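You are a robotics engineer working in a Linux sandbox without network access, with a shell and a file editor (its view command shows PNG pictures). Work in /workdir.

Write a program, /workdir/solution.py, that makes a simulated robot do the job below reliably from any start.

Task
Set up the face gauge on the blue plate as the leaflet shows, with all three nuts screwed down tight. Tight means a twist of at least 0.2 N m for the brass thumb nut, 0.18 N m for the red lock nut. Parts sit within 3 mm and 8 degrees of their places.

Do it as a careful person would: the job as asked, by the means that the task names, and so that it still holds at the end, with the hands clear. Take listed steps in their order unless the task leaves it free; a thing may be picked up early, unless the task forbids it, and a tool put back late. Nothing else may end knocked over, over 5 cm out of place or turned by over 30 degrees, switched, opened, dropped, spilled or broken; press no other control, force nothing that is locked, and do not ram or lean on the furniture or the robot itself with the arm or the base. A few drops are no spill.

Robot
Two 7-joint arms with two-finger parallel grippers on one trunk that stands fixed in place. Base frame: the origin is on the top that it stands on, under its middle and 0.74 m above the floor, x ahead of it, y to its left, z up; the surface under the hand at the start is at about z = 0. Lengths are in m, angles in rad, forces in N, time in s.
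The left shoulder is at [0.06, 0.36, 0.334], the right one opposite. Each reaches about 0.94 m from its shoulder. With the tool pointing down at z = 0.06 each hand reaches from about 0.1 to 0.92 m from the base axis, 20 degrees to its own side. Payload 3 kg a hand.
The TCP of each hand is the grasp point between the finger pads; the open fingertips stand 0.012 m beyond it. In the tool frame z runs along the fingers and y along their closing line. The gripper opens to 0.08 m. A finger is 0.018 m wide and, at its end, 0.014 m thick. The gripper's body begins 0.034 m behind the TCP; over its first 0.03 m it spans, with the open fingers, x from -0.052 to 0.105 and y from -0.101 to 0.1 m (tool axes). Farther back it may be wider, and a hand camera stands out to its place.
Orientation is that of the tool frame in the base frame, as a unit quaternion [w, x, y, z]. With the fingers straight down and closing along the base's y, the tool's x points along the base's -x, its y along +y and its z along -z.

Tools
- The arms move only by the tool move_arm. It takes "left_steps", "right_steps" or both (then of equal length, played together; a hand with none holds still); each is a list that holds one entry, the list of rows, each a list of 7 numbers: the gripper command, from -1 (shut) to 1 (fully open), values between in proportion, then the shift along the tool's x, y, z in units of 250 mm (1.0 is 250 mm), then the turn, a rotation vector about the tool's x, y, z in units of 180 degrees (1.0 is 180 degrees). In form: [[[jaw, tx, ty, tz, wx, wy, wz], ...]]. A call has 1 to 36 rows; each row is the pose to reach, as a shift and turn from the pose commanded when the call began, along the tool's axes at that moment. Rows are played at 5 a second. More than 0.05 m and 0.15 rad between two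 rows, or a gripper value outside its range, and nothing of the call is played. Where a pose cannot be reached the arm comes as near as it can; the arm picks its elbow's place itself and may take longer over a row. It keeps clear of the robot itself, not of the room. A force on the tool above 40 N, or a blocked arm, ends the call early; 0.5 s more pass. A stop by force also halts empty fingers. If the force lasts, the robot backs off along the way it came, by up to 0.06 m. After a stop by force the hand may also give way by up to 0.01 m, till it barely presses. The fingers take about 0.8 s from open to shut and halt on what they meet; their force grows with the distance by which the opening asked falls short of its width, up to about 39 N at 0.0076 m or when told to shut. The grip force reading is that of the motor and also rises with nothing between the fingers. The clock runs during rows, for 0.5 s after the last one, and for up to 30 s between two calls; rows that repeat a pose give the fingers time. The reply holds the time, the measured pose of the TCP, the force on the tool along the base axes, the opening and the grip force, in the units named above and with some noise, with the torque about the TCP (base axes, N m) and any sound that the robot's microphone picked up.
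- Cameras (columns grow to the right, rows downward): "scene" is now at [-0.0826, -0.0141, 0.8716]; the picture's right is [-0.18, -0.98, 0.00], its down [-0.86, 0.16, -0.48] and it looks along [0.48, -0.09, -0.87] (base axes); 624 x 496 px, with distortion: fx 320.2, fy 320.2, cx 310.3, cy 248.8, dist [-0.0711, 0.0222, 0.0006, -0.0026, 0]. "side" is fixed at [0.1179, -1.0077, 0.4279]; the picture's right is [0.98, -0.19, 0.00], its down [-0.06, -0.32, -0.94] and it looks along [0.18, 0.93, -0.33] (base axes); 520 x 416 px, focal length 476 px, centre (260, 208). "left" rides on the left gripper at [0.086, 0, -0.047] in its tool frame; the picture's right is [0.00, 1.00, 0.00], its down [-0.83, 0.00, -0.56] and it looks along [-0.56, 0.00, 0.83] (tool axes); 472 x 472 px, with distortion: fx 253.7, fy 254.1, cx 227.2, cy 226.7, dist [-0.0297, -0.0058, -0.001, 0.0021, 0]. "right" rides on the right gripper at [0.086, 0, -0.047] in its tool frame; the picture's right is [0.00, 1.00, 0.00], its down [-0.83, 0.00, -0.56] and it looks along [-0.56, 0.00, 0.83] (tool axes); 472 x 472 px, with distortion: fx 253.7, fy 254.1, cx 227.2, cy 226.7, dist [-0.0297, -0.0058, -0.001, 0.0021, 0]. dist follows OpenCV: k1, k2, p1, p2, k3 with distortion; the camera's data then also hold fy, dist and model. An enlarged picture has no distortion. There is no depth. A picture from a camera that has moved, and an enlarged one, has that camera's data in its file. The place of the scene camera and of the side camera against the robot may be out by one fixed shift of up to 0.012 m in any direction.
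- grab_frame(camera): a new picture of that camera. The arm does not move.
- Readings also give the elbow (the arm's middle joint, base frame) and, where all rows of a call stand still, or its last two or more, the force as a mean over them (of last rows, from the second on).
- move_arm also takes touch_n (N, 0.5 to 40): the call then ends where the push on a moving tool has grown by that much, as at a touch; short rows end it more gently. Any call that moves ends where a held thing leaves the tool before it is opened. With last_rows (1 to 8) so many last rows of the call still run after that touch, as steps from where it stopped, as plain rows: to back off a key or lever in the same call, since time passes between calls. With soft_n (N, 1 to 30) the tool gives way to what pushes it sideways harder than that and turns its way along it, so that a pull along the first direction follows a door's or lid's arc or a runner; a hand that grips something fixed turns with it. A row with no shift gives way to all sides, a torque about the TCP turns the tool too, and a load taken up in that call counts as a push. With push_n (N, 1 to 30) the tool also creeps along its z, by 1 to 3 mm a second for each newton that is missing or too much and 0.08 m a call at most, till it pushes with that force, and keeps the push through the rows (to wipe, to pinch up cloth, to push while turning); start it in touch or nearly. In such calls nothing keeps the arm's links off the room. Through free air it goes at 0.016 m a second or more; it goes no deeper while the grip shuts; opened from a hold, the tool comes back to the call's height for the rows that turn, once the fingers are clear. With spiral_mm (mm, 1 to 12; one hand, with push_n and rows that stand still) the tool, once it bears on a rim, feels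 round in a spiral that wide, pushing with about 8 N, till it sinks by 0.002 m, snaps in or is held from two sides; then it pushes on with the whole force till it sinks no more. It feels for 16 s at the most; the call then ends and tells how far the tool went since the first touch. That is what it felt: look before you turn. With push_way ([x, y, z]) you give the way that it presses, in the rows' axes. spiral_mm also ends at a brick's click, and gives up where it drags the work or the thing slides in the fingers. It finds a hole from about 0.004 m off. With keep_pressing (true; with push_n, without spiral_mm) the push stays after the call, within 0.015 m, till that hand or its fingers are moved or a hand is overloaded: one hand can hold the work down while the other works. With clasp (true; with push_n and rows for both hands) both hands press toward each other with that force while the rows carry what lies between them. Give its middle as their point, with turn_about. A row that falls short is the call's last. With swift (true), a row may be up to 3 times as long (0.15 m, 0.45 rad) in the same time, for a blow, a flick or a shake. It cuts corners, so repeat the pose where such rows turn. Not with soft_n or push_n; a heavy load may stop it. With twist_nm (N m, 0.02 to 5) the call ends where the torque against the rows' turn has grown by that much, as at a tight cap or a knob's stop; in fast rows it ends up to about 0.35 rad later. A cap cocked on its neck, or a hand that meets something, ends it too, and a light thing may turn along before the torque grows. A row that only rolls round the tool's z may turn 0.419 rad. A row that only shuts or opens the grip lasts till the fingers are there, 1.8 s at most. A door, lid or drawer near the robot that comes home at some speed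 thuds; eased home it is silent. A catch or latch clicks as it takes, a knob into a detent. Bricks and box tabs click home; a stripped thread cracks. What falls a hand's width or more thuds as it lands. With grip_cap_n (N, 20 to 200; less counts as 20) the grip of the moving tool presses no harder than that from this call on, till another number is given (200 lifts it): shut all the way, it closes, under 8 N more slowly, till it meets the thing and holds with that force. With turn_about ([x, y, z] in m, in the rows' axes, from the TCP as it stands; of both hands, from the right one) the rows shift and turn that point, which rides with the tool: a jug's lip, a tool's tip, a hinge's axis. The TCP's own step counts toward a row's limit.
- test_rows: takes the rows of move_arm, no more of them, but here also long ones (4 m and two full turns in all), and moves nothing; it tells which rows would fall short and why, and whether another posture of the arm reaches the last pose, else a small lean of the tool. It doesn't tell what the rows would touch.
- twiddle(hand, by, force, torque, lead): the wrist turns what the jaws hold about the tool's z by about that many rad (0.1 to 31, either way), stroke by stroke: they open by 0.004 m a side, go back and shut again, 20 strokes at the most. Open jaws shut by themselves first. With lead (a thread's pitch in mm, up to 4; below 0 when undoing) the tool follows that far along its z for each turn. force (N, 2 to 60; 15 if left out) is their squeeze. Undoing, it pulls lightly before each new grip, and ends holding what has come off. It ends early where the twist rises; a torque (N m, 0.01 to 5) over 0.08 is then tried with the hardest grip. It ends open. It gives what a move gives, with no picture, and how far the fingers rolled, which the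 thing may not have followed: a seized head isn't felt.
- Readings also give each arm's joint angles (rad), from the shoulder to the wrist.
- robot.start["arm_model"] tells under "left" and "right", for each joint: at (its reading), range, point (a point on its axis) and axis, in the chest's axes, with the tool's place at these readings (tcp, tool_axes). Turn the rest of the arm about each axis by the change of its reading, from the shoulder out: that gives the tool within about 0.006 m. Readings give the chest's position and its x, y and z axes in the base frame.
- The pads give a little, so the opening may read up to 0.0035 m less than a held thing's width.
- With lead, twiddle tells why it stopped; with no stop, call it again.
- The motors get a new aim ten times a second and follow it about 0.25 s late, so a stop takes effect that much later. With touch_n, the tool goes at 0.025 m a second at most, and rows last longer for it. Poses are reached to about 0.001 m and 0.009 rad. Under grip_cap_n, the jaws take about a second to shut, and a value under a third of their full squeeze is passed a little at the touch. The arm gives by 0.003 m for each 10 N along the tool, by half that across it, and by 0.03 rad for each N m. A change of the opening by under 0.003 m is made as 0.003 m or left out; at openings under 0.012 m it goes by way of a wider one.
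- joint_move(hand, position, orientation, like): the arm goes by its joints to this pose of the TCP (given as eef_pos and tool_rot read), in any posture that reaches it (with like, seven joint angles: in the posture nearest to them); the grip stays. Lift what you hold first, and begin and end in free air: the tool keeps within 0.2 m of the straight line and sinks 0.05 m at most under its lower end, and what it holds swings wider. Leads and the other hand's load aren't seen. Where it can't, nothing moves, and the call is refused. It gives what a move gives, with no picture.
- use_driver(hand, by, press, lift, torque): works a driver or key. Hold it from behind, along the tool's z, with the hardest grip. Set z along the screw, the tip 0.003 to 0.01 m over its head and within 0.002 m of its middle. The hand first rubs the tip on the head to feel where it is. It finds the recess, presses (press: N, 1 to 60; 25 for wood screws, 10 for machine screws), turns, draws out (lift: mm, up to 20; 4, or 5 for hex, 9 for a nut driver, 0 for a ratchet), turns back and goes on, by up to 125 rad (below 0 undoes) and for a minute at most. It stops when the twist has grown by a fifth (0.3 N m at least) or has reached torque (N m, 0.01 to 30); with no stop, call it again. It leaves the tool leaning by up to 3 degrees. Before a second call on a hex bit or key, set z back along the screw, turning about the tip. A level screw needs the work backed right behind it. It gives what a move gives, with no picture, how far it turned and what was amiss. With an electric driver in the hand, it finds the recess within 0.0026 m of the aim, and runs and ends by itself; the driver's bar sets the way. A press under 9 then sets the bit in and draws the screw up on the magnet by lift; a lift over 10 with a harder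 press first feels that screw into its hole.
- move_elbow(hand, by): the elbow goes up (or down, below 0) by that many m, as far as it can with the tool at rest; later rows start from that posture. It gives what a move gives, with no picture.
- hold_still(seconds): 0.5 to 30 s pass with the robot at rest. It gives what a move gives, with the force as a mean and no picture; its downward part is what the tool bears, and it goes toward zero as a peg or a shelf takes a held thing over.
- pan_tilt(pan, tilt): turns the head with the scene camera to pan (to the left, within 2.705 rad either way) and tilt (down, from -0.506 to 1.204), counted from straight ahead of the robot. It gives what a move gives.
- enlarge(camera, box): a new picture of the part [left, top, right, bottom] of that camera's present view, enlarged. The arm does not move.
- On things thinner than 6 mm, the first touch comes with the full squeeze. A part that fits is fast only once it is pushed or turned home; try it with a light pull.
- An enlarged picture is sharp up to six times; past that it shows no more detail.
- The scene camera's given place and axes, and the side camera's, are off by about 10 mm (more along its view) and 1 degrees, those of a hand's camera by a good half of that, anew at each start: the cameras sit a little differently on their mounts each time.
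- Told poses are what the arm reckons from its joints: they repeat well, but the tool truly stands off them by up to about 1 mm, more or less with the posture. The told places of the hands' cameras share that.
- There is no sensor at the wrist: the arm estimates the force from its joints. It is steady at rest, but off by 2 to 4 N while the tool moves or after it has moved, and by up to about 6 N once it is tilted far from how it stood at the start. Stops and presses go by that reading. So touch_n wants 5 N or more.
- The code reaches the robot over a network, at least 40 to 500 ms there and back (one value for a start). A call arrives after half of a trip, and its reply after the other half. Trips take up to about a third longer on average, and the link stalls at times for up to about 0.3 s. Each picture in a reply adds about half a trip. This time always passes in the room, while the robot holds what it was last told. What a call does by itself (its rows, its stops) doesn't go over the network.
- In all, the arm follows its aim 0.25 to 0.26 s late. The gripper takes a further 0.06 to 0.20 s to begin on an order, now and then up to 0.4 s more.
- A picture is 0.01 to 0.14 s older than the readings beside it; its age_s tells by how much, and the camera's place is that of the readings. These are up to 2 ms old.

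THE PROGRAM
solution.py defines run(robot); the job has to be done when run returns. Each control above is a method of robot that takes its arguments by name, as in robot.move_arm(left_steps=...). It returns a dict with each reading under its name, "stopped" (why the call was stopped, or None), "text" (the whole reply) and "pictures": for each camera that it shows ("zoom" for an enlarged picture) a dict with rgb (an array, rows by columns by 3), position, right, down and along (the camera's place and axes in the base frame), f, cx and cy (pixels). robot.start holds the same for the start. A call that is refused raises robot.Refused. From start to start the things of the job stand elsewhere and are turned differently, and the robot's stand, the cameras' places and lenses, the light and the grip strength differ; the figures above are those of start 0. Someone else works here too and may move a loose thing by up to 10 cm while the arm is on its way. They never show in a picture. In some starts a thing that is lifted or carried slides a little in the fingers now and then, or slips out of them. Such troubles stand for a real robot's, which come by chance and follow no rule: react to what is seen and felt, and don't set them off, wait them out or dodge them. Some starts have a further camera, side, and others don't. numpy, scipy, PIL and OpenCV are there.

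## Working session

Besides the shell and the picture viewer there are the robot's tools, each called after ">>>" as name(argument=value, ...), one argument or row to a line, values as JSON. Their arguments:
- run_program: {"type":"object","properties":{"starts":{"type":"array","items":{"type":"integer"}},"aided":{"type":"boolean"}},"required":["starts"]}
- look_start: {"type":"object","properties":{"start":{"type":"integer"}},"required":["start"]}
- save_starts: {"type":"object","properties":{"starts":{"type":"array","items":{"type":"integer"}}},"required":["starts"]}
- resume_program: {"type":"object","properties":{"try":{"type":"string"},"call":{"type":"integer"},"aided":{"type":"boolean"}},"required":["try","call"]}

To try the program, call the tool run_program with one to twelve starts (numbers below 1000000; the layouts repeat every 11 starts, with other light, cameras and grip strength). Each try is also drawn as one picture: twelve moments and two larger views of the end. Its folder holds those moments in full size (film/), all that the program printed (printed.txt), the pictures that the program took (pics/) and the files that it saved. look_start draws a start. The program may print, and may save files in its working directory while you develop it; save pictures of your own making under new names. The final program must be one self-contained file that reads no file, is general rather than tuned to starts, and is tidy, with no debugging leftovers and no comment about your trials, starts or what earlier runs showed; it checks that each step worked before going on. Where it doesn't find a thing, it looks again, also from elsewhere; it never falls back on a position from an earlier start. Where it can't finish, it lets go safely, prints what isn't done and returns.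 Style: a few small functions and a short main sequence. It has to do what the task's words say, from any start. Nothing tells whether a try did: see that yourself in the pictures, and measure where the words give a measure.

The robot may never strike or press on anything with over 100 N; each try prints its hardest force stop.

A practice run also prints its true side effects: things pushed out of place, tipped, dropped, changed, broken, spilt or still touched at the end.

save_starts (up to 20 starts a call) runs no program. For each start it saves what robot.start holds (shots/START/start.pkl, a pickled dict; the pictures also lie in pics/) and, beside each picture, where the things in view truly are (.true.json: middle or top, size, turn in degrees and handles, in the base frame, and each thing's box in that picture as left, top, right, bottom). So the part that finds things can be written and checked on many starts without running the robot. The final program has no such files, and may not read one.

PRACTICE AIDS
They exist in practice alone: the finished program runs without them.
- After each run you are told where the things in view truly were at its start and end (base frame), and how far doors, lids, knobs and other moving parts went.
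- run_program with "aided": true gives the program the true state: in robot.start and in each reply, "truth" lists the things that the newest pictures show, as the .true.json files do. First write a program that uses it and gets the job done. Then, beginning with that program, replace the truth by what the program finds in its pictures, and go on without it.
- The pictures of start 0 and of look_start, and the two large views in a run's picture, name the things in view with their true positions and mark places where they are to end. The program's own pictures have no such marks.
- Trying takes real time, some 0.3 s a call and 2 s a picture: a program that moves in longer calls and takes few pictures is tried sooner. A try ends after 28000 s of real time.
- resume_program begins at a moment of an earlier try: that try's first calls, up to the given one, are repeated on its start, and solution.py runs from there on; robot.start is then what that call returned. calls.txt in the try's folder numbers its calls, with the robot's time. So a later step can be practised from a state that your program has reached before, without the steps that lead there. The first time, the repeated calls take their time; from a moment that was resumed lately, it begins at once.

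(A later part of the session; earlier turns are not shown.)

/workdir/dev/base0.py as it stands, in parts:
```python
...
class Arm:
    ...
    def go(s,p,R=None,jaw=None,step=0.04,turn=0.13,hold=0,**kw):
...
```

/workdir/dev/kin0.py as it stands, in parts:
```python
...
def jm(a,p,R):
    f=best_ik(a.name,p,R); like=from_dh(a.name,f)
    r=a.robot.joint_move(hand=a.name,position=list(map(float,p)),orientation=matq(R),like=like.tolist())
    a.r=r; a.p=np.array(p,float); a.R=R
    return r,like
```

View /workdir/view/a.png

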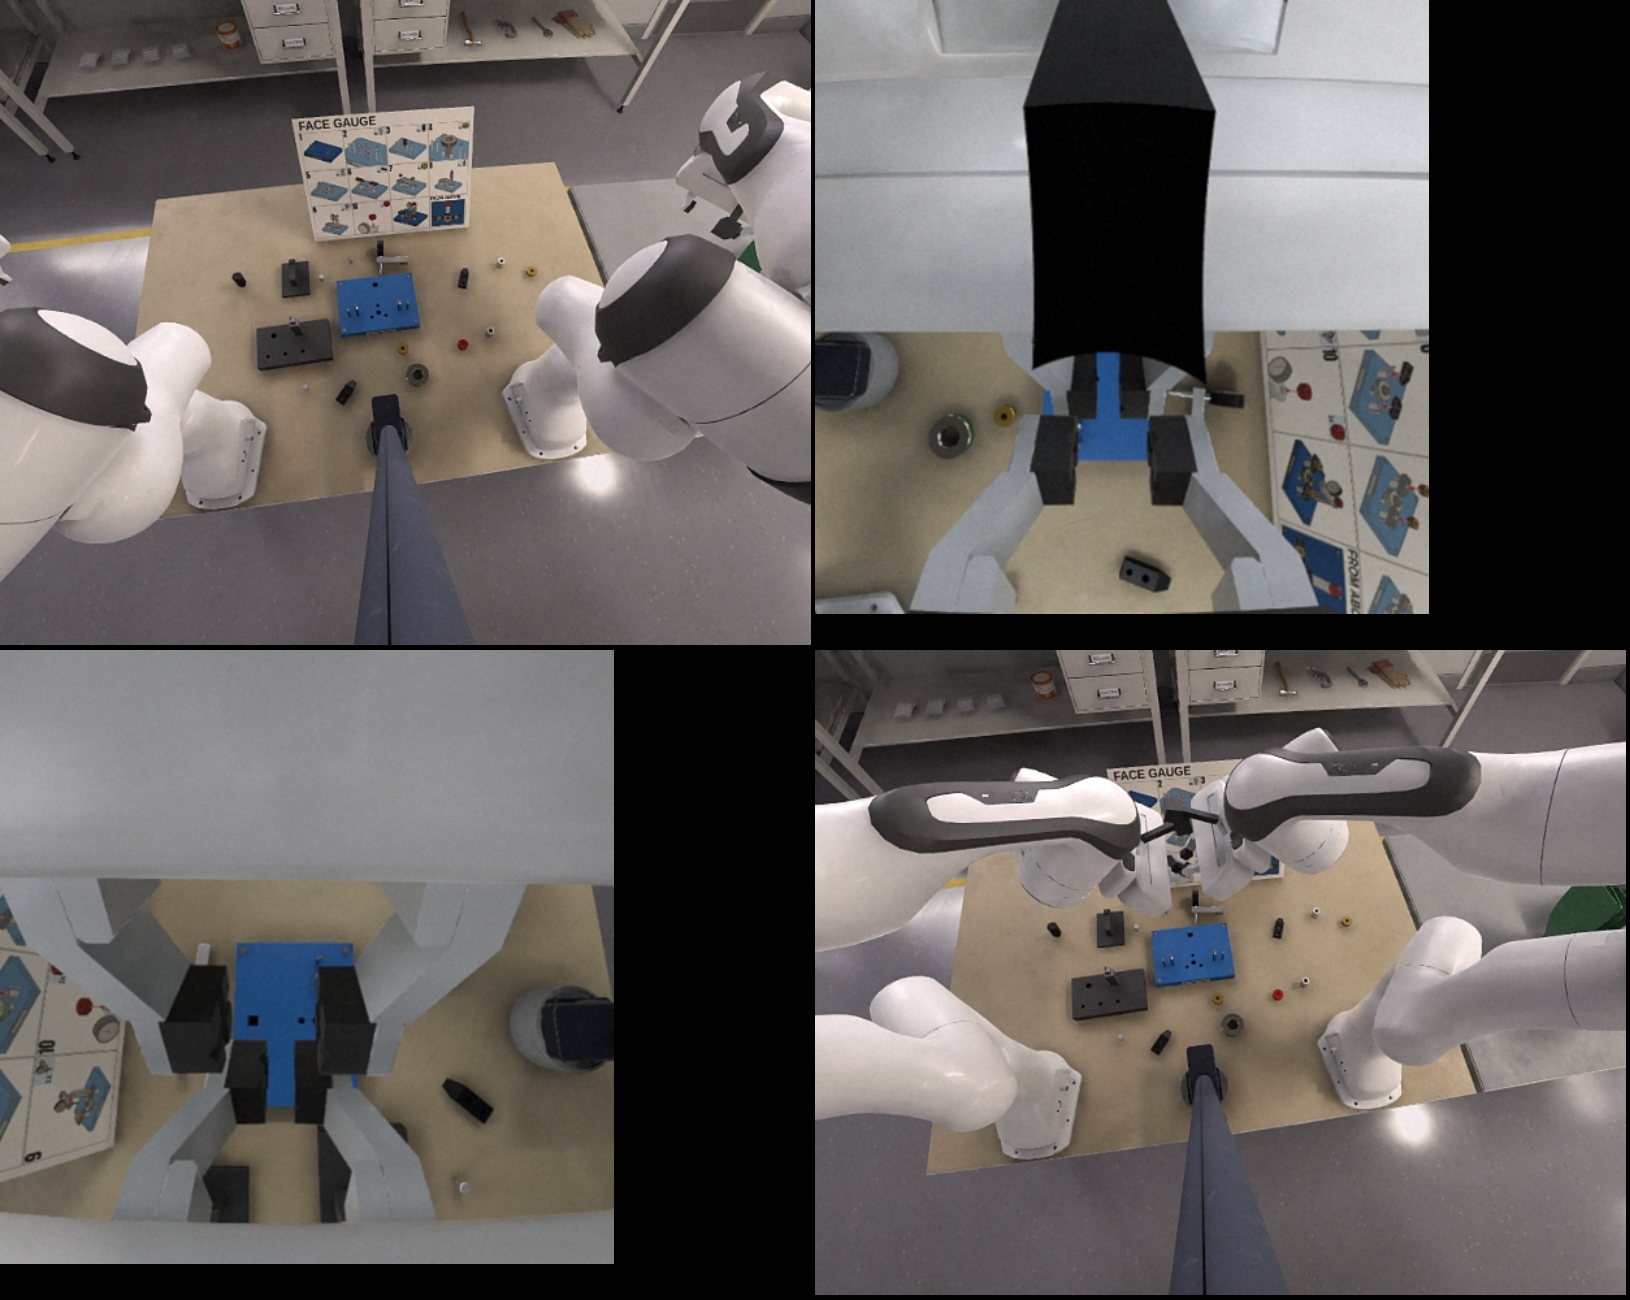

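```bash
cd /workdir
mkdir -p src; cat > src/00_head.py <<'EOF'
"""Builds the face gauge on the blue plate, part by part in the order of the leaflet.

Every thing has a small solid model. The models are matched to the edges in the pictures, which gives
the poses of the things and the true mounts of the cameras. Grips and arm postures are chosen against
a point cloud of what was seen, and each step is checked by eye and by touch before the next begins.
"""
import itertools
import math

import cv2
import numpy as np
from scipy.spatial import ConvexHull, cKDTree
from scipy.spatial.transform import Rotation

MM = 0.001
DEG = math.pi / 180
X, Y, Z = np.eye(3)


class Trouble(Exception):
    """A step that did not work out."""


# ---------------------------------------------------------------- poses

def pose(position=(0, 0, 0), rotation=None):
    T = np.eye(4)
    T[:3, 3] = position
    if rotation is not None:
        T[:3, :3] = rotation
    return T


def shift(x=0.0, y=0.0, z=0.0):
    return pose((x, y, z))


def turn(vector):
    return pose(rotation=cv2.Rodrigues(np.asarray(vector, float))[0])


def rotvec(T):
    return Rotation.from_matrix(T[:3, :3]).as_rotvec()


def inverse(T):
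    return pose(-T[:3, :3].T @ T[:3, 3], T[:3, :3].T)


def apply(T, points):
    return np.asarray(points) @ T[:3, :3].T + T[:3, 3]


def unit(v):
    return v / np.maximum(np.linalg.norm(v, axis=-1, keepdims=True), 1e-12)


def nudge(T, step):
    """T shifted by step[:3] and turned about its own origin by step[3:], both in the outer axes."""
    return pose(T[:3, 3] + step[:3], turn(step[3:])[:3, :3] @ T[:3, :3])


def change(A, B):
    """The step for which nudge(A, step) is B."""
    return np.r_[B[:3, 3] - A[:3, 3], rotvec(B @ inverse(A))]


def gap(A, B):
    """Distance and angle between two poses."""
    step = change(A, B)
    return np.linalg.norm(step[:3]), np.linalg.norm(step[3:])


def angle(a, b):
    return math.acos(np.clip(unit(a) @ unit(b), -1, 1))


def swing(a, b):
    """The least turn that takes direction a to direction b."""
    axis = np.cross(a, b)
    if np.linalg.norm(axis) < 1e-9:
        axis = np.cross(a, X if abs(a[0]) < 0.9 else Y)
    return turn(unit(axis) * angle(a, b))


def heading(T):
    return math.atan2(T[1, 0], T[0, 0])
EOF
cat > src/10_shapes.py <<'EOF'


# ---------------------------------------------------------------- solid models

def block(x, y, z):
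    """Corners of a box, from its three ranges in mm."""
    return np.array(list(itertools.product(x, y, z))) * MM


def circle(radius, z, at=(0, 0), sides=32):
    a = np.arange(sides) * 2 * math.pi / sides
    return np.c_[at[0] + radius * np.cos(a), at[1] + radius * np.sin(a), np.full(sides, z)] * MM


def square(half, z, at=(0, 0)):
    return np.array([(at[0] + i * half, at[1] + j * half, z) for i, j in ((1, 1), (-1, 1), (-1, -1), (1, -1))]) * MM


def lathe(*profile, at=(0, 0), sides=32):
    """Corners of a round solid, from (radius, z) pairs in mm."""
    return np.vstack([circle(radius, z, at, sides) for radius, z in profile])


def along(a, b, step):
    count = max(1, round(np.linalg.norm(b - a) / step))
    return a + np.outer((np.arange(count) + 0.5) / count, b - a)


class Shape:
    """A union of convex solids, with the rims of holes drawn on it as (corners, outward normal)."""

    def __init__(self, solids, rims=(), step=1.5 * MM, spacing=3 * MM):
        self.corners = np.vstack(solids)
        self.middle = (self.corners.min(0) + self.corners.max(0)) / 2
        self.radius = np.linalg.norm(self.corners - self.middle, axis=1).max()
        self.planes, edges, skin = [], [], []
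        for corners in solids:
            hull = ConvexHull(corners)
            self.planes.append(np.unique(hull.equations.round(6), axis=0))
            edges += self._hull_edges(hull)
            skin += [self._face_points(corners[face], spacing / 2) for face in hull.simplices]
        for loop, normal in rims:
            edges += [(a, b, normal, normal, True) for a, b in zip(loop, np.roll(loop, 1, 0))]
        rows = [np.r_[p, unit(b - a), n1, n2, sharp] for a, b, n1, n2, sharp in edges for p in along(a, b, step)]
        self.points, self.tangents, self.side1, self.side2, sharp = np.split(np.array(rows), [3, 6, 9, 12], axis=1)
        self.sharp = sharp[:, 0] > 0
        self.cloud = thin_out(np.vstack([self.corners, self.points[self.sharp]] + skin), spacing)

    @staticmethod
    def _hull_edges(hull):
        edges = []
        for i, j in np.ndindex(hull.neighbors.shape):
            other = hull.neighbors[i, j]
            n1, n2 = hull.equations[i, :3], hull.equations[other, :3]
            if other > i and n1 @ n2 < 0.9999:
                a, b = hull.points[np.delete(hull.simplices[i], j)]
                edges.append((a, b, n1, n2, n1 @ n2 < 0.92))
        return edges

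    @staticmethod
    def _face_points(triangle, spacing):
        count = int(np.linalg.norm(triangle - np.roll(triangle, 1, 0), axis=1).max() / spacing) + 1
        i, j = np.triu_indices(count + 1)
        return np.c_[i, j - i, count - j] / count @ triangle

    def blocks(self, points, eye):
        """Which of the points this shape hides from the eye (all in the shape's frame)."""
        hidden = np.zeros(len(points), bool)
        rays = unit(eye - points)
        for planes in self.planes:
            rate = rays @ planes[:, :3].T + 1e-12
            reach = -(points @ planes[:, :3].T + planes[:, 3] + 0.15 * MM) / rate
            enter = np.where(rate < 0, reach, 0).max(1, initial=0)
            hidden |= enter < np.where(rate > 0, reach, np.inf).min(1)
        return hidden

    def outline(self, eye):
        """Indices of the edge points that show from the eye."""
        rays = eye - self.points
        faces1, faces2 = (rays * self.side1).sum(1) > 0, (rays * self.side2).sum(1) > 0
        index = np.flatnonzero((faces1 != faces2) | (faces1 & self.sharp))
        return index[~self.blocks(self.points[index], eye)]


def thin_out(points, spacing):
    """The first of the points in each cell of a grid."""
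    cells = np.floor(points / spacing + 0.5).astype(np.int64) + 2 ** 19
    return points[np.unique(cells @ [2 ** 40, 2 ** 20, 1], return_index=True)[1]]
EOF
cat > src/30_vision.py <<'EOF'


# ---------------------------------------------------------------- pictures and edge matching

class View:
    """One undistorted picture with the pose of its camera."""

    def __init__(self, camera, picture, mount):
        self.camera, self.rgb = camera, np.asarray(picture["rgb"])
        self.f, self.centre = picture["f"], np.array([picture["cx"], picture["cy"]])
        axes = Rotation.from_matrix(np.c_[picture["right"], picture["down"], picture["along"]]).as_matrix()
        self.told = pose(picture["position"], axes)
        self.pose = self.told @ mount
        self.size = np.array(self.rgb.shape[1::-1])
        self.covers = []
        self._slopes = None

    @property
    def slopes(self):
        """Gradients of the logarithm of the three colours: across the columns, then down the rows."""
        if self._slopes is None:
            level = cv2.GaussianBlur(np.log(self.rgb.astype(np.float32) + 25), (0, 0), 0.9)
            self._slopes = [cv2.Sobel(level, -1, *order, scale=1 / 8) for order in ((1, 0), (0, 1))]
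        return self._slopes

    def project(self, points):
        local = apply(inverse(self.pose), points)
        return self.centre + self.f * local[..., :2] / np.maximum(local[..., 2:], 1e-3)

    def rays(self, pixels):
        flat = (np.asarray(pixels, float) - self.centre) / self.f
        return unit(np.concatenate([flat, np.ones_like(flat[..., :1])], -1) @ self.pose[:3, :3].T)

    def on_level(self, pixels, z):
        rays = self.rays(pixels)
        return self.pose[:3, 3] + rays * (z - self.pose[2, 3]) / rays[..., 2:]

    def scale(self, point):
        """Pixels per metre at a point."""
        return self.f / max(1e-3, (point - self.pose[:3, 3]) @ self.pose[:3, 2])

    def inside(self, pixels, border=2):
        return ((pixels > border) & (pixels < self.size - 1 - border)).all(-1)

    def unhidden(self, points, covers=()):
        """Which points none of the (shape, pose) pairs hides."""
        eye, clear = self.pose[:3, 3], np.ones(len(points), bool)
        rays = unit(points - eye)
        for shape, T in [*self.covers, *covers]:
            near = np.flatnonzero(np.linalg.norm(np.cross(apply(T, shape.middle) - eye, rays), axis=1) < shape.radius)
            if len(near):
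                back = inverse(T)
                clear[near] &= ~shape.blocks(apply(back, points[near]), apply(back, eye))
        return clear

    def edges(self, shape, T, covers=()):
        """The model's edges that show: points in space, pixels and unit normals in the picture."""
        index = shape.outline(apply(inverse(T), self.pose[:3, 3]))
        points = apply(T, shape.points[index])
        pixels = self.project(points)
        run = self.project(points + 0.1 * MM * shape.tangents[index] @ T[:3, :3].T) - pixels
        keep = self.inside(pixels) & (np.linalg.norm(run, axis=1) > 0.02 * MM * self.scale(T[:3, 3]))
        keep[keep] = self.unhidden(points[keep], covers)
        return points[keep], pixels[keep], unit(run[keep] @ [[0, 1], [-1, 0]])

    def contrast(self, pixels, normals):
        """Strength of an edge with these normals at these pixels (rows: normals, columns: samples)."""
        u, v = np.moveaxis(pixels.astype(np.float32), -1, 0)
        gx, gy = (cv2.remap(slope, u, v, cv2.INTER_LINEAR) for slope in self.slopes)
        nx, ny = normals[:, None, None, 0], normals[:, None, None, 1]
        across, aside = np.linalg.norm(gx * nx + gy * ny, axis=-1), np.linalg.norm(gy * nx - gx * ny, axis=-1)
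        return np.maximum(across - aside, 0)

    def match(self, shape, T, reach, covers=()):
        """For each model edge point, the picture's edge within reach pixels of it.

        Gives the points, the picture normals, the offsets along them and the weights."""
        points, pixels, normals = self.edges(shape, T, covers)
        if len(points) < 4:
            return points[:0], normals[:0], np.zeros(0), np.zeros(0)
        steps = np.arange(-math.ceil(reach) - 1, math.ceil(reach) + 1.01, 0.5 if reach < 4 else 1.0)
        power = self.contrast(pixels[:, None] + steps[:, None] * normals[:, None], normals)
        before, here, after = power[:, :-2], power[:, 1:-1], power[:, 2:]
        merit = saturate(here) * ((here >= before) & (here > after)) * np.exp(-(steps[1:-1] / reach) ** 2)
        row, best = np.arange(len(points)), merit.argmax(1)
        bend = (before - 2 * here + after)[row, best]
        offset = steps[1 + best] + (steps[1] - steps[0]) * np.clip((after - before)[row, best] / (-2 * bend + 1e-9), -0.5, 0.5)
        return points, normals, offset, saturate(here[row, best]) * (merit[row, best] > 0)

    def sensitivity(self, points, normals, origin):
        """Pixels moved along the normals for a nudge of the points about origin."""
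        local = apply(inverse(self.pose), points)
        depth = local[:, 2:]
        push = np.c_[normals, -(normals * local[:, :2]).sum(1, keepdims=True) / depth] * self.f / depth
        push = push @ self.pose[:3, :3].T
        return np.c_[push, np.cross(points - origin, push)]


def saturate(power):
    return power ** 2 / (power ** 2 + 0.025 ** 2)


FREE = np.array([0.02, 0.02, 0.02, 0.3, 0.3, 0.3])


def fit(views, shape, T, slack=FREE, reaches=(10, 7, 5, 4, 3, 2, 2), covers=()):
    """The pose near T at which the model's edges lie on those of the pictures.

    slack tells how far each of the six parts of a nudge may be expected to go."""
    start = T
    for reach in reaches:
        stiffness = np.diag(1 / np.square(slack))
        normal, pull = stiffness.copy(), stiffness @ change(T, start)
        for view in views:
            points, normals, offsets, weights = view.match(shape, T, reach, covers)
            rows = view.sensitivity(points, normals, T[:3, 3])
            weights = weights / (1 + (offsets / (0.5 * reach)) ** 2) / (2 * reach)
            normal += rows.T @ (rows * weights[:, None])
            pull += rows.T @ (offsets * weights)
        T = nudge(T, np.linalg.solve(normal, pull))
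    return T


def support(views, shape, T, covers=(), reach=2.0):
    """The share of the model's edges that the pictures bear out."""
    found = [weights * np.exp(-(offsets / reach) ** 2)
             for _, _, offsets, weights in (view.match(shape, T, reach, covers) for view in views)]
    found = np.concatenate(found)
    return found.sum() / (len(found) + 5)
EOF
cat > dev/tools.py <<'EOF'
import pickle, glob, json, sys, time
def load_src(*names):
    code=''.join(open(f).read() for f in sorted(glob.glob('/workdir/src/*.py')) if not names or any(n in f for n in names))
    exec(compile(code,'src','exec'),globals())
def overlay(view,items,zoom=2,covers=()):
    im=cv2.resize(view.rgb,None,fx=zoom,fy=zoom,interpolation=cv2.INTER_CUBIC)
    for k,(shape,T) in enumerate(items):
        _,px,_=view.edges(shape,T,covers)
        for u,v in (px+0.5)*zoom-0.5: cv2.circle(im,(int(round(u)),int(round(v))),1 if zoom>=2 else 0,[(255,0,0),(0,255,0),(255,0,255),(255,255,0),(0,255,255)][k%5],-1)
    return im
def sheet(ims,path,cols=3):
    h=max(i.shape[0] for i in ims); w=max(i.shape[1] for i in ims)
    ims=[cv2.copyMakeBorder(i,0,h-i.shape[0],0,w-i.shape[1],0) for i in ims]
    while len(ims)%cols: ims.append(np.zeros_like(ims[0]))
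    cv2.imwrite(path,np.vstack([np.hstack(ims[i:i+cols]) for i in range(0,len(ims),cols)])[:,:,::-1])
EOF
cat > dev/t1.py <<'EOF'
exec(open('/workdir/dev/tools.py').read()); load_src()
S=pickle.load(open('runs/007_start1/shots.pkl','rb'))
for s in S:
    v=View(s['arm'],s['pic'],np.eye(4)); M=inverse(pose(s['p'],s['R']))@v.told
    print(s['arm'],(M[:3,3]*1000).round(1),M[:3,2].round(4),M[:3,0].round(4),s['pic']['f'],s['pic']['cx'],s['pic']['cy'],s['box'])
s=S[11]; v=View('right',s['pic'],np.eye(4))
sheet([cv2.resize(v.rgb,None,fx=2,fy=2,interpolation=cv2.INTER_CUBIC)],'view/a.png',1)
EOF
python3 dev/t1.py
```

```text
left [ 86.5  -0.5 -46.6] [-5.624e-01 -8.000e-04  8.269e-01] [1.e-04 1.e+00 1.e-03] 504.1 235.3 236.9 [111, 109, 345, 343]
left [ 86.5  -0.4 -46.9] [-0.5625 -0.0024  0.8268] [-7.0e-04  1.0e+00  2.4e-03] 504.1 237.3 234.8 [110, 110, 344, 344]
left [ 86.3  -1.2 -46.7] [-5.643e-01 -1.000e-04  8.256e-01] [9.e-04 1.e+00 7.e-04] 462.8 237.3 236.8 [100, 99, 354, 353]
left [ 85.4  -0.9 -47.5] [-5.640e-01 -3.000e-04  8.258e-01] [0.0013 1.     0.0012] 462.8 237.3 235.7 [100, 100, 354, 353]
left [ 85.1  -0.9 -47.6] [-5.637e-01 -2.000e-04  8.260e-01] [-1.6e-03  1.0e+00 -8.0e-04] 504.1 237.3 234.8 [110, 110, 344, 344]
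left [ 84.9  -0.1 -47.3] [-5.640e-01  8.000e-04  8.258e-01] [-2.0e-04  1.0e+00 -1.1e-03] 462.8 237.3 236.8 [100, 99, 354, 353]
left [ 84.6   0.8 -47. ] [-5.620e-01  8.000e-04  8.272e-01] [-0.0012  1.     -0.0018] 502.1 237.3 237.8 [110, 108, 344, 343]
left [ 85.3  -0.6 -47.2] [-5.640e-01  3.000e-04  8.258e-01] [-3.e-04  1.e+00 -6.e-04] 583.2 238.4 236.0 [125, 125, 328, 328]
left [ 86.8  -0.6 -46.7] [-0.5622 -0.0017  0.827 ] [-1.0e-04  1.0e+00  1.9e-03] 382.0 237.5 235.6 [75, 74, 379, 379]
left [ 86.7   0.7 -47.6] [-5.597e-01 -5.000e-04  8.287e-01] [-4.e-04  1.e+00  4.e-04] 482.8 239.2 236.8 [104, 104, 348, 348]
left [ 86.8   0.4 -47.1] [-5.609e-01 -8.000e-04  8.279e-01] [-3.e-04  1.e+00  7.e-04] 482.8 239.2 236.8 [104, 104, 348, 348]
right [ 85.5  -0.1 -47.4] [-0.5621 -0.0017  0.8271] [-0.0014  1.      0.0011] 501.9 238.3 236.8 [109, 109, 344, 343]
right [ 85.8  -0.1 -47.4] [-0.5629 -0.0023  0.8265] [1.0e-04 1.0e+00 2.8e-03] 504.1 237.3 236.9 [110, 109, 344, 343]
right [ 85.4  -0.4 -47. ] [-0.5613 -0.0009  0.8276] [2.0e-04 1.0e+00 1.2e-03] 464.7 238.3 235.7 [100, 100, 353, 353]
right [ 85.9  -0.5 -47.6] [-0.5614 -0.0014  0.8276] [-1.0e-04  1.0e+00  1.6e-03] 462.8 239.2 235.8 [99, 100, 353, 353]
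right [ 85.8  -0.2 -47.2] [-5.610e-01  2.000e-04  8.278e-01] [-1.e-03  1.e+00 -9.e-04] 504.1 237.3 234.8 [110, 110, 344, 344]
right [ 86.    0.1 -47.2] [-5.605e-01 -2.000e-04  8.282e-01] [4.e-04 1.e+00 5.e-04] 463.0 238.3 236.8 [100, 99, 353, 353]
right [ 85.9   0.4 -47. ] [-0.5624  0.0013  0.8269] [-3.0e-04  1.0e+00 -1.7e-03] 501.9 236.3 237.8 [110, 108, 345, 343]
right [ 85.8  -0.3 -47.3] [-0.5607 -0.002   0.828 ] [-1.0e-04  1.0e+00  2.3e-03] 583.2 238.4 238.4 [125, 124, 328, 327]
right [ 85.4  -0.3 -47.8] [-0.5611 -0.0021  0.8278] [-0.0021  1.      0.0011] 381.8 238.4 236.4 [74, 74, 379, 378]
right [ 85.5   0.5 -47.4] [-0.5644 -0.0009  0.8255] [-2.e-04  1.e+00  9.e-04] 482.8 238.3 236.8 [105, 104, 348, 348]
right [ 85.6  -0.  -47.6] [-0.5635 -0.001   0.8261] [-5.e-04  1.e+00  9.e-04] 482.8 239.2 237.7 [104, 104, 348, 347]
```

View /workdir/view/a.png

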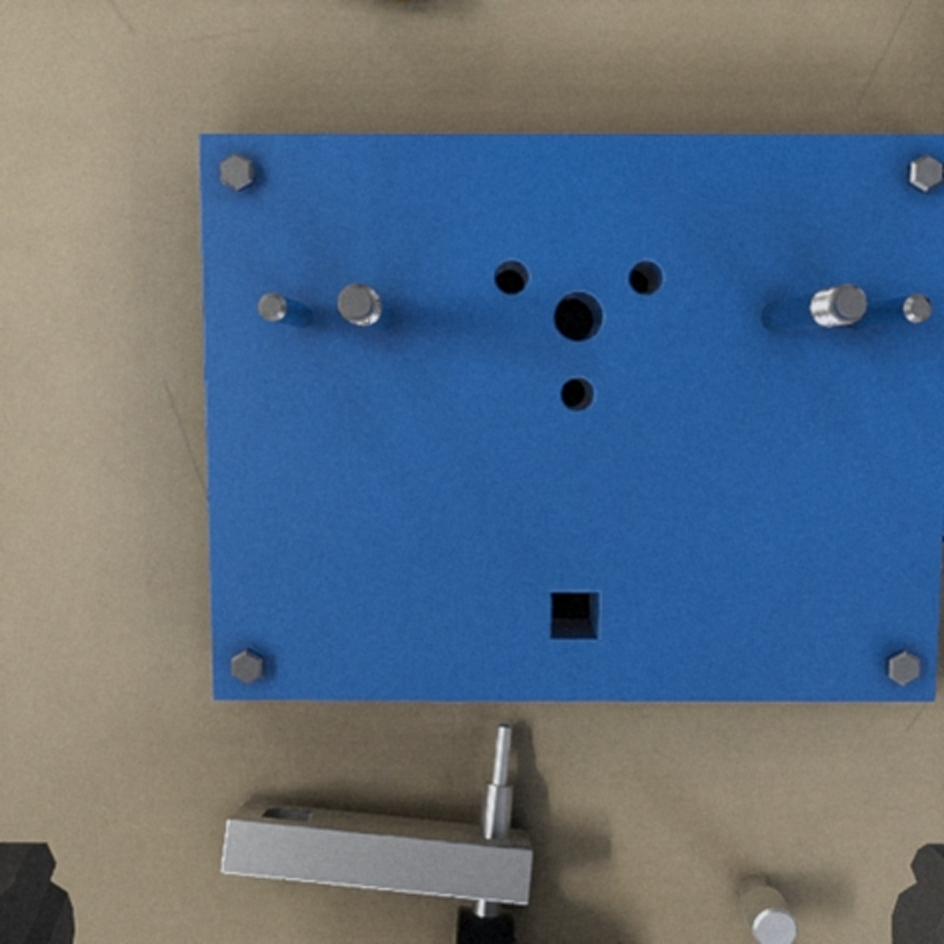

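```bash
cd /workdir; cat >> dev/tools.py <<'EOF'
def measure(make,p0,views,Ts,free,reaches=(4,3,2,2,1.5),shared=False,slack=None,eps=0.05,covers=()):
    """Fit model parameters (dict) together with one pose per view (or one shared pose)."""
    p=dict(p0); Ts=list(Ts); nT=1 if shared else len(views)
    for reach in reaches:
        sh=make(p); ds=[]
        for k in free:
            q=dict(p); q[k]+=eps; ds.append(make(q))
        n=len(free)+6*nT; H=np.zeros((n,n)); g=np.zeros(n); res=[]
        H[range(len(free)),range(len(free))]+=1.0
        for j in range(nT): H[len(free)+6*j+np.arange(6),len(free)+6*j+np.arange(6)]+=1/np.square(FREE if slack is None else slack)
        for i,v in enumerate(views):
            j=0 if shared else i; T=Ts[j]
            P,N,o,w=v.match(sh,T,reach,covers)
            if not len(P): continue
            J=v.sensitivity(P,N,T[:3,3]); A=np.zeros((len(P),n)); A[:,len(free)+6*j:len(free)+6*j+6]=J
            L=apply(inverse(T),P); idx=cKDTree(sh.points).query(L)[1]; tg=sh.tangents[idx]
            for k,d in enumerate(ds):
                ii=cKDTree(np.c_[d.points,0.01*np.abs(d.tangents)]).query(np.c_[L,0.01*np.abs(tg)])[1]
                dv=d.points[ii]-L; t2=d.tangents[ii]; dv-=t2*(dv*t2).sum(1,keepdims=True)
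                A[:,k]=np.clip((J[:,:3]*(dv@T[:3,:3].T)).sum(1)/eps,-20,20)
            w=w/(1+(o/(0.5*reach))**2); H+=A.T@(A*w[:,None]); g+=A.T@(o*w); res.append(np.sqrt((w*o*o).sum()/w.sum()))
        x=np.linalg.solve(H,g)
        for k,name in enumerate(free): p[name]=float(p[name]+x[k])
        for j in range(nT): Ts[j]=nudge(Ts[j],x[len(free)+6*j:len(free)+6*j+6])
    print({k:round(p[k],2) for k in free},'rms',np.round(res,2))
    return p,Ts
EOF
cat > dev/t1.py <<'EOF'
exec(open('/workdir/dev/tools.py').read()); load_src()
S=pickle.load(open('runs/007_start1/shots.pkl','rb'))
V=[View(s['arm'],s['pic'],np.eye(4)) for s in S]
v=V[11]
px=np.array([[201,133],[214,699],[935,701],[578,316],[511,277],[645,277],[577,394],[574,615],[551,593],[598,639],[236,172],[246,666],[904,667],[782,315],[295,314]])/2
W=v.on_level(px,0.022); print(((W-W[3])*1000).round(1),W[3])
EOF
python3 dev/t1.py
```

```text
[[-4.550e+01 -9.490e+01  0.000e+00]
 [ 1.003e+02 -9.550e+01  0.000e+00]
 [ 1.009e+02  9.540e+01  0.000e+00]
 [ 0.000e+00  0.000e+00  0.000e+00]
 [-9.800e+00 -1.710e+01  0.000e+00]
 [-9.800e+00  1.690e+01  0.000e+00]
 [ 1.980e+01 -1.000e-01  0.000e+00]
 [ 7.770e+01 -3.000e-01  0.000e+00]
 [ 7.180e+01 -6.400e+00  0.000e+00]
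 [ 8.410e+01  6.000e+00  0.000e+00]
 [-3.590e+01 -8.640e+01  0.000e+00]
 [ 9.140e+01 -8.680e+01  0.000e+00]
 [ 9.170e+01  8.680e+01  0.000e+00]
 [-2.000e-01  5.200e+01  0.000e+00]
 [-6.000e-01 -7.220e+01  0.000e+00]] [ 0.29560402 -0.00956636  0.022     ]
```

```bash
cd /workdir; cat > dev/t1.py <<'EOF'
exec(open('/workdir/dev/tools.py').read()); load_src()
from scipy.optimize import least_squares
S=pickle.load(open('runs/007_start1/shots.pkl','rb'))
V=[View(s['arm'],s['pic'],np.eye(4)) for s in S]
def mk(p,studs=False):
    rims=[(circle(p['rc'],0),Z),(square(p['hs'],0,(p['xs'],0)),Z)]+[(circle(p['rb'],0,(p['R']*math.cos(a),p['R']*math.sin(a))),Z) for a in (0,2*math.pi/3,-2*math.pi/3)]
    sol=[block((-p['x0'],p['x1']),(-p['w'],p['w']),(-p['h'],0))]
    if studs:
        for s in (1,-1):
            sol+=[lathe((p['rs'],0),(p['rs'],p['zs']-1.5),(p['rs']-1.3,p['zs']),at=(0,s*p['ys'])),lathe((p['rp'],0),(p['rp'],p['zp']-1.2),(p['rp']-1.1,p['zp']),at=(0,s*p['yp']))]
    return Shape(sol,rims,spacing=0.02)
p=dict(rc=6.2,hs=6.2,xs=76,rb=4.3,R=19.3,x0=45,x1=98,w=93,h=22,rs=4.3,zs=53,ys=50,rp=3,zp=42,yp=70)
T0=pose((0.2956,-0.0096,0.022)); sh=mk(p)
Ts=[]
for v in V:
    T=fit([v],sh,T0,slack=np.array([.01,.01,.01,.01,.01,.02]),reaches=(30,25,20,15,10,7,5))
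    T=fit([v],sh,T,reaches=(5,4,3,2,2)); Ts.append(T); print(round(support([v],sh,T),2),end=' ')
p,Ts=measure(mk,p,V,Ts,['rc','hs','xs','rb','R','x0','x1','h'])
def calib(Ts,told,arm,extra=False):
    I=[i for i,s in enumerate(S) if s['arm']==arm]; pts=np.array([[0,0,0],[.1,.09,0],[-.045,-.09,0],[.1,-.09,0],[-.045,.09,0]])
    def f(x):
        M=nudge(np.eye(4),x[:6]); P=nudge(T0,x[6:12]); r=[]
        for i in I:
            C=inverse(V[i].told)@Ts[i]; C[:3,3]*=1+x[12]
            r.append((apply(told[i]@M@C,pts)-apply(P,pts*(1+x[12]))).ravel()*1000)
        return np.concatenate(r)
    s=least_squares(f,np.zeros(13),x_scale=0.01); print(arm,'mount',(s.x[:3]*1000).round(1),(s.x[3:6]/DEG).round(2),'plate',(s.x[6:9]*1000).round(1),(s.x[9:12]/DEG).round(2),'scale',s.x[12].round(4),'rms',np.sqrt((s.fun**2).mean()).round(2))
    print(s.fun.reshape(len(I),-1,3)[:,0].round(1).tolist())
    return s.x
al=np.array([-0.562,0,0.827]); al=unit(al); NOM=pose((0.0857,0,-0.0473),np.c_[Y,np.cross(al,Y),al])
for arm in ('left','right'):
    calib(Ts,[v.told for v in V],arm); calib(Ts,[pose(s['p'],s['R'])@NOM for s in S],arm)
p,Ts=measure(lambda q:mk(q,True),p,V,Ts,['rs','zs','ys','rp','zp','yp'],reaches=(6,5,4,3,2,2))
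pickle.dump((p,Ts),open('dev/plate_fit.pkl','wb'))
sheet([overlay(V[i],[(mk(p,True),Ts[i])]) for i in (1,14)],'view/a.png',2)
EOF
time python3 dev/t1.py
```

```text
0.87 0.85 0.83 0.89 0.92 0.89 0.89 0.92 0.87 0.87 0.88 0.89 0.87 0.82 0.87 0.88 0.84 0.89 0.84 0.87 0.82 0.87 {'rc': 5.91, 'hs': 5.99, 'xs': 75.55, 'rb': 3.95, 'R': 19.15, 'x0': 44.05, 'x1': 97.98, 'h': 21.51} rms [0.17 0.26 0.34 0.19 0.15 0.2  0.22 0.18 0.25 0.33 0.16 0.21 0.23 0.38
 0.33 0.17 0.38 0.22 0.36 0.23 0.27 0.24]
left mount [3.6 5.2 1.3] [0.3  0.45 0.04] plate [-0.6 -1.6 -0.3] [-0.03  0.02  0.1 ] scale 0.0007 rms 0.31
[[0.0, 0.1, 0.2], [0.0, 0.0, -0.2], [-0.1, 0.1, -0.2], [0.2, 0.0, 0.3], [-0.2, -0.1, 0.0], [0.0, 0.0, 0.1], [-0.2, -0.1, -0.3], [0.1, -0.0, 0.9], [0.1, 0.1, -1.1], [0.2, -0.1, 0.3], [0.1, -0.1, 0.0]]
left mount [3.3 5.1 1.2] [ 0.27  0.53 -0.17] plate [ 0.2 -0.8 -0.2] [0.08 0.02 0.32] scale 0.0008 rms 0.31
[[0.0, -0.2, 0.4], [-0.3, 0.1, 0.1], [-0.1, 0.0, 0.0], [0.3, -0.1, -0.3], [-0.1, 0.1, 0.0], [0.1, 0.0, -0.2], [-0.0, -0.1, 0.0], [-0.2, -0.0, 0.8], [0.3, 0.0, -0.9], [0.3, 0.1, 0.4], [-0.2, 0.1, -0.3]]
right mount [ 0.  -1.3  6.4] [-0.24 -0.15  0.17] plate [ 0.9 -1.1 -0.1] [-0.02 -0.05 -0.33] scale 0.0006 rms 0.32
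[[-0.0, -0.1, 0.1], [-0.4, -0.1, 0.5], [0.1, 0.0, -0.5], [0.2, 0.3, -0.1], [-0.1, -0.0, 0.2], [-0.2, 0.1, -0.7], [-0.1, -0.0, -0.1], [0.1, -0.1, 0.4], [0.2, -0.1, -0.6], [0.3, 0.3, 0.5], [0.0, -0.2, 0.1]]
right mount [ 0.1 -1.2  6.6] [-0.21 -0.18  0.17] plate [ 0.5 -0.6 -0.3] [ 0.07 -0.03 -0.32] scale 0.0008 rms 0.32
[[0.1, -0.3, 0.1], [-0.1, -0.1, 0.4], [0.0, -0.2, -0.0], [-0.2, 0.2, -0.2], [0.1, -0.2, 0.2], [-0.3, 0.2, -0.4], [0.1, 0.3, 0.2], [-0.3, -0.1, 0.6], [0.3, -0.0, -0.8], [0.0, 0.2, 0.2], [0.2, -0.0, -0.1]]
{'rs': 3.88, 'zs': 50.57, 'ys': 49.14, 'rp': 2.86, 'zp': 40.55, 'yp': 68.76} rms [0.4  0.39 0.51 0.42 0.44 0.36 0.4  0.44 0.44 0.47 0.43 0.45 0.38 0.48
 0.46 0.42 0.49 0.4  0.53 0.4  0.5  0.47]
real	0m10.977s
user	0m15.019s
sys	0m0.273s
```

View /workdir/view/a.png

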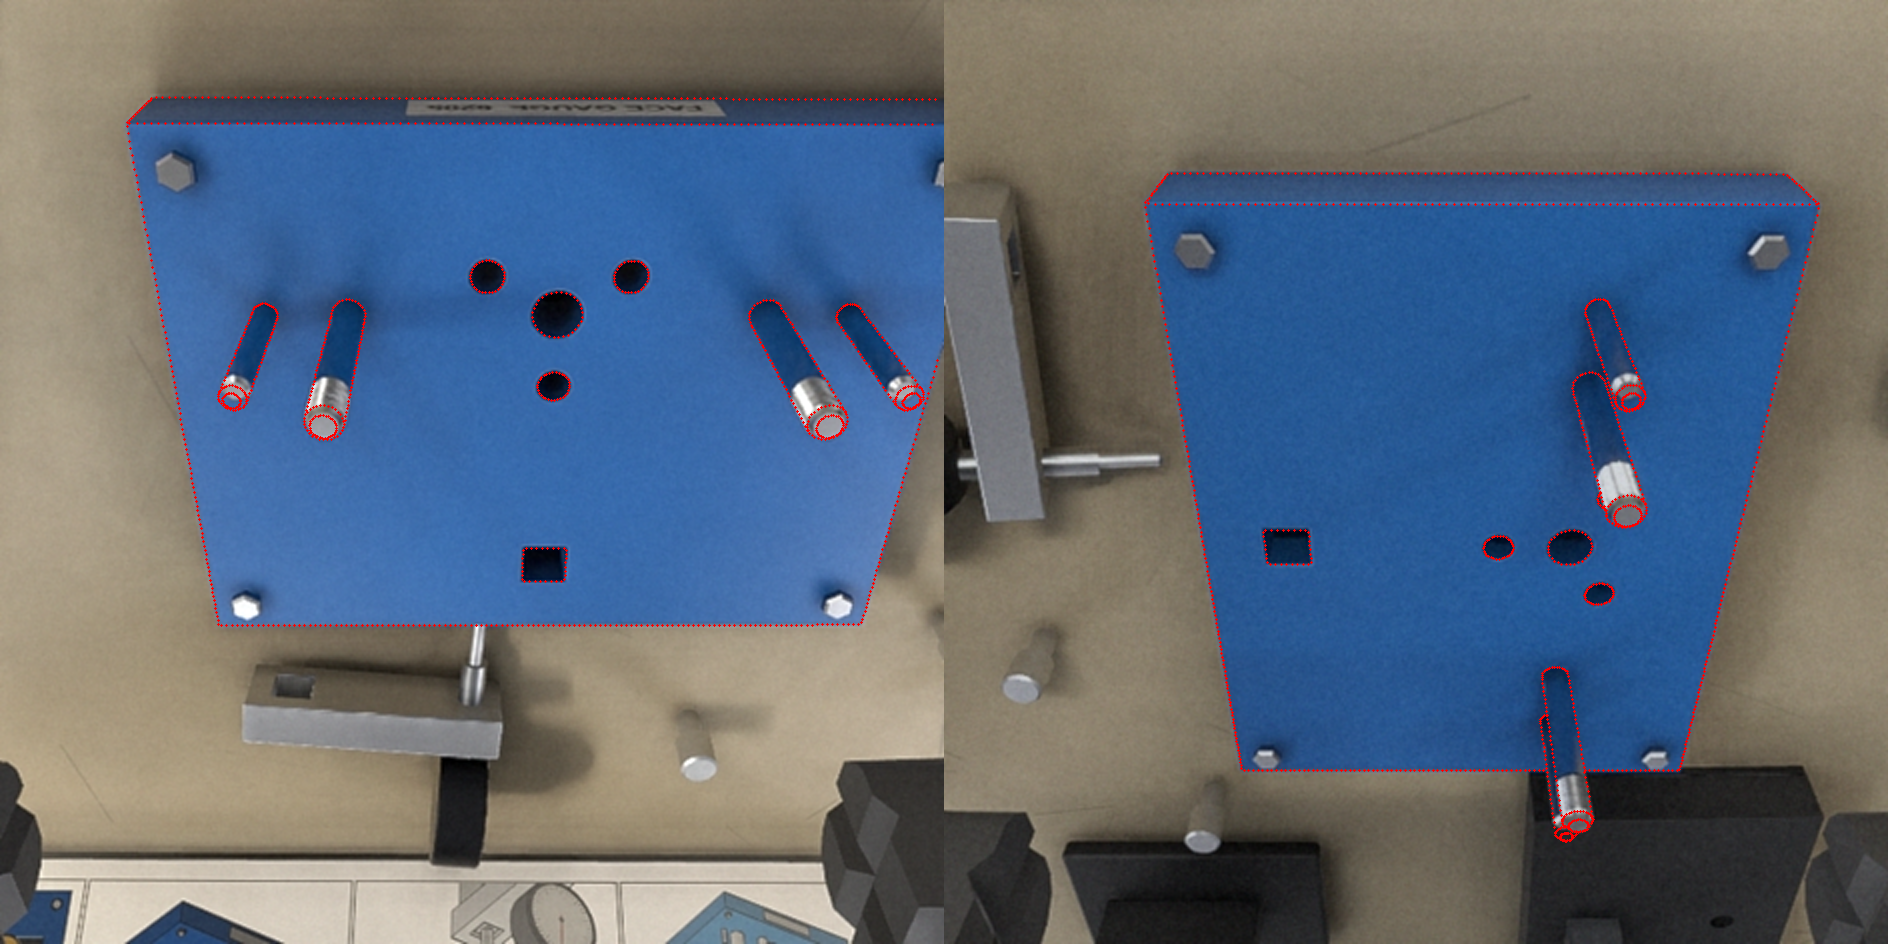

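```bash
cd /workdir; sed -i 's/r.append((apply(told\[i\]@M@C,pts)-/r.append((apply(told[i]@M@C,pts*(1+x[12]))-/; s/^p=dict(rc.*/p=dict(rc=6.05,hs=6.1,xs=77,rb=4.05,R=19.5,x0=45,x1=100,w=95,h=22,rs=4,zs=51.6,ys=50,rp=3,zp=41.4,yp=70)/' dev/t1.py; python3 dev/t1.py
```

```text
0.96 0.95 0.92 0.94 0.97 0.94 0.94 0.97 0.94 0.91 0.95 0.96 0.95 0.89 0.9 0.97 0.87 0.95 0.86 0.96 0.93 0.95 {'rc': 6.04, 'hs': 6.11, 'xs': 77.17, 'rb': 4.03, 'R': 19.56, 'x0': 44.99, 'x1': 100.09, 'h': 21.83} rms [0.17 0.26 0.34 0.19 0.15 0.2  0.21 0.18 0.25 0.32 0.17 0.21 0.25 0.39
 0.34 0.17 0.38 0.21 0.36 0.23 0.27 0.23]
left mount [ 3.8  5.3 -2.7] [0.31 0.42 0.06] plate [-1.2 -1.2 -0.5] [-0.04  0.02  0.08] scale -0.0043 rms 0.22
[[-0.0, 0.1, 0.0], [0.2, 0.0, -0.3], [-0.1, 0.1, -0.1], [0.2, 0.1, 0.4], [-0.2, -0.0, -0.1], [0.1, 0.1, 0.2], [-0.3, -0.0, -0.4], [0.1, -0.2, 0.1], [-0.1, 0.2, -0.3], [0.2, -0.2, 0.4], [0.1, -0.1, 0.0]]
left mount [ 3.5  5.2 -3.2] [ 0.28  0.5  -0.15] plate [-0.5 -0.3 -0.3] [0.08 0.02 0.3 ] scale -0.0026 rms 0.2
[[0.0, -0.2, 0.2], [-0.2, 0.1, -0.1], [-0.1, 0.1, 0.2], [0.3, -0.0, -0.1], [-0.1, 0.1, -0.1], [0.2, 0.1, -0.0], [-0.1, -0.1, -0.1], [-0.2, -0.3, 0.0], [0.1, 0.1, -0.1], [0.3, 0.0, 0.4], [-0.2, 0.1, -0.3]]
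right mount [ 0.1 -1.4  3.1] [-0.26 -0.15  0.16] plate [ 0.3 -0.8 -0.1] [-0.02 -0.06 -0.31] scale -0.0071 rms 0.25
[[-0.0, -0.1, -0.0], [-0.2, -0.1, 0.3], [0.1, -0.0, -0.4], [0.2, 0.2, 0.1], [-0.2, -0.1, 0.2], [-0.2, 0.0, -0.5], [-0.1, -0.0, -0.1], [0.1, 0.0, -0.1], [-0.0, -0.0, 0.1], [0.3, 0.3, 0.5], [-0.0, -0.2, 0.1]]
right mount [ 0.1 -1.3  2.6] [-0.23 -0.18  0.14] plate [-0.1 -0.2 -0.3] [ 0.07 -0.04 -0.3 ] scale -0.0042 rms 0.23
[[0.1, -0.3, -0.1], [0.2, -0.0, 0.1], [-0.0, -0.2, 0.1], [-0.2, 0.1, -0.1], [0.1, -0.2, 0.1], [-0.2, 0.2, -0.2], [0.1, 0.3, 0.1], [-0.3, 0.1, -0.1], [0.0, -0.0, -0.1], [0.0, 0.2, 0.2], [0.2, 0.0, -0.1]]
{'rs': 3.98, 'zs': 51.54, 'ys': 50.2, 'rp': 3.0, 'zp': 37.43, 'yp': 70.22} rms [0.38 0.38 0.49 0.38 0.42 0.36 0.37 0.41 0.42 0.46 0.39 0.43 0.38 0.47
 0.45 0.41 0.48 0.36 0.5  0.4  0.46 0.44]
```

```bash
cd /workdir; python3 - <<'EOF'
import re
s=open('src/30_vision.py').read()
s=s.replace('''        """Gradients of the logarithm of the three colours: across the columns, then down the rows."""
        if self._slopes is None:
            level = cv2.GaussianBlur(np.log(self.rgb.astype(np.float32) + 25), (0, 0), 0.9)
            self._slopes = [cv2.Sobel(level, -1, *order, scale=1 / 8) for order in ((1, 0), (0, 1))]''','''        """Gradients of the three colours over their local level: across the columns, then down the rows."""
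        if self._slopes is None:
            sharp, level = (cv2.GaussianBlur(self.rgb.astype(np.float32), (0, 0), blur) for blur in (0.9, 6))
            self._slopes = [cv2.Sobel(sharp, -1, *order, scale=1 / 8) / (level + 25) for order in ((1, 0), (0, 1))]''')
open('src/30_vision.py','w').write(s)
s=open('dev/t1.py').read()
s=s.replace("calib(Ts,[pose(s['p'],s['R'])@NOM for s in S],arm)","calib(Ts,[pose(s['p'],s['R'])@NOM for s in S],arm); calib(Ts,[pose(s['p'],v.told[:3,:3]@NOM[:3,:3].T)@NOM for s,v in zip(S,V)],arm)").replace("    print(s.fun.reshape","    #print(s.fun.reshape").replace("reaches=(6,5,4,3,2,2)","reaches=(3,3,2,2,2)")
open('dev/t1.py','w').write(s)
EOF
python3 dev/t1.py
```

```text
0.97 0.95 0.92 0.93 0.97 0.93 0.94 0.96 0.95 0.91 0.95 0.97 0.95 0.89 0.9 0.97 0.87 0.95 0.85 0.97 0.93 0.96 {'rc': 6.08, 'hs': 6.14, 'xs': 77.14, 'rb': 4.08, 'R': 19.55, 'x0': 45.0, 'x1': 100.08, 'h': 21.78} rms [0.15 0.25 0.33 0.19 0.14 0.19 0.2  0.16 0.22 0.28 0.16 0.19 0.24 0.4
 0.34 0.15 0.38 0.19 0.36 0.2  0.26 0.2 ]
left mount [ 3.7  5.5 -2.9] [0.33 0.43 0.02] plate [-1.2 -1.2 -0.5] [-0.02  0.02  0.11] scale -0.0034 rms 0.21
left mount [ 3.5  5.3 -3.4] [ 0.31  0.51 -0.19] plate [-0.5 -0.3 -0.3] [0.1  0.02 0.34] scale -0.0017 rms 0.18
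left mount [ 3.6  5.3 -3.3] [ 0.32  0.47 -0.09] plate [-0.4 -0.6 -0.3] [-0.02  0.02  0.23] scale -0.0021 rms 0.17
right mount [ 0.  -1.3  3. ] [-0.25 -0.15  0.16] plate [ 0.3 -0.8 -0.1] [-0.01 -0.05 -0.31] scale -0.0066 rms 0.25
right mount [ 0.1 -1.3  2.5] [-0.22 -0.18  0.14] plate [-0.1 -0.2 -0.3] [ 0.07 -0.03 -0.3 ] scale -0.0037 rms 0.22
right mount [-0.  -1.2  2.5] [-0.21 -0.13  0.12] plate [-0.1 -0.5 -0.1] [-0.02 -0.04 -0.28] scale -0.0045 rms 0.19
{'rs': 3.96, 'zs': 51.62, 'ys': 50.18, 'rp': 2.93, 'zp': 39.93, 'yp': 70.21} rms [0.41 0.38 0.51 0.4  0.44 0.35 0.37 0.43 0.43 0.47 0.41 0.46 0.37 0.49
 0.45 0.43 0.51 0.35 0.5  0.39 0.49 0.46]
```

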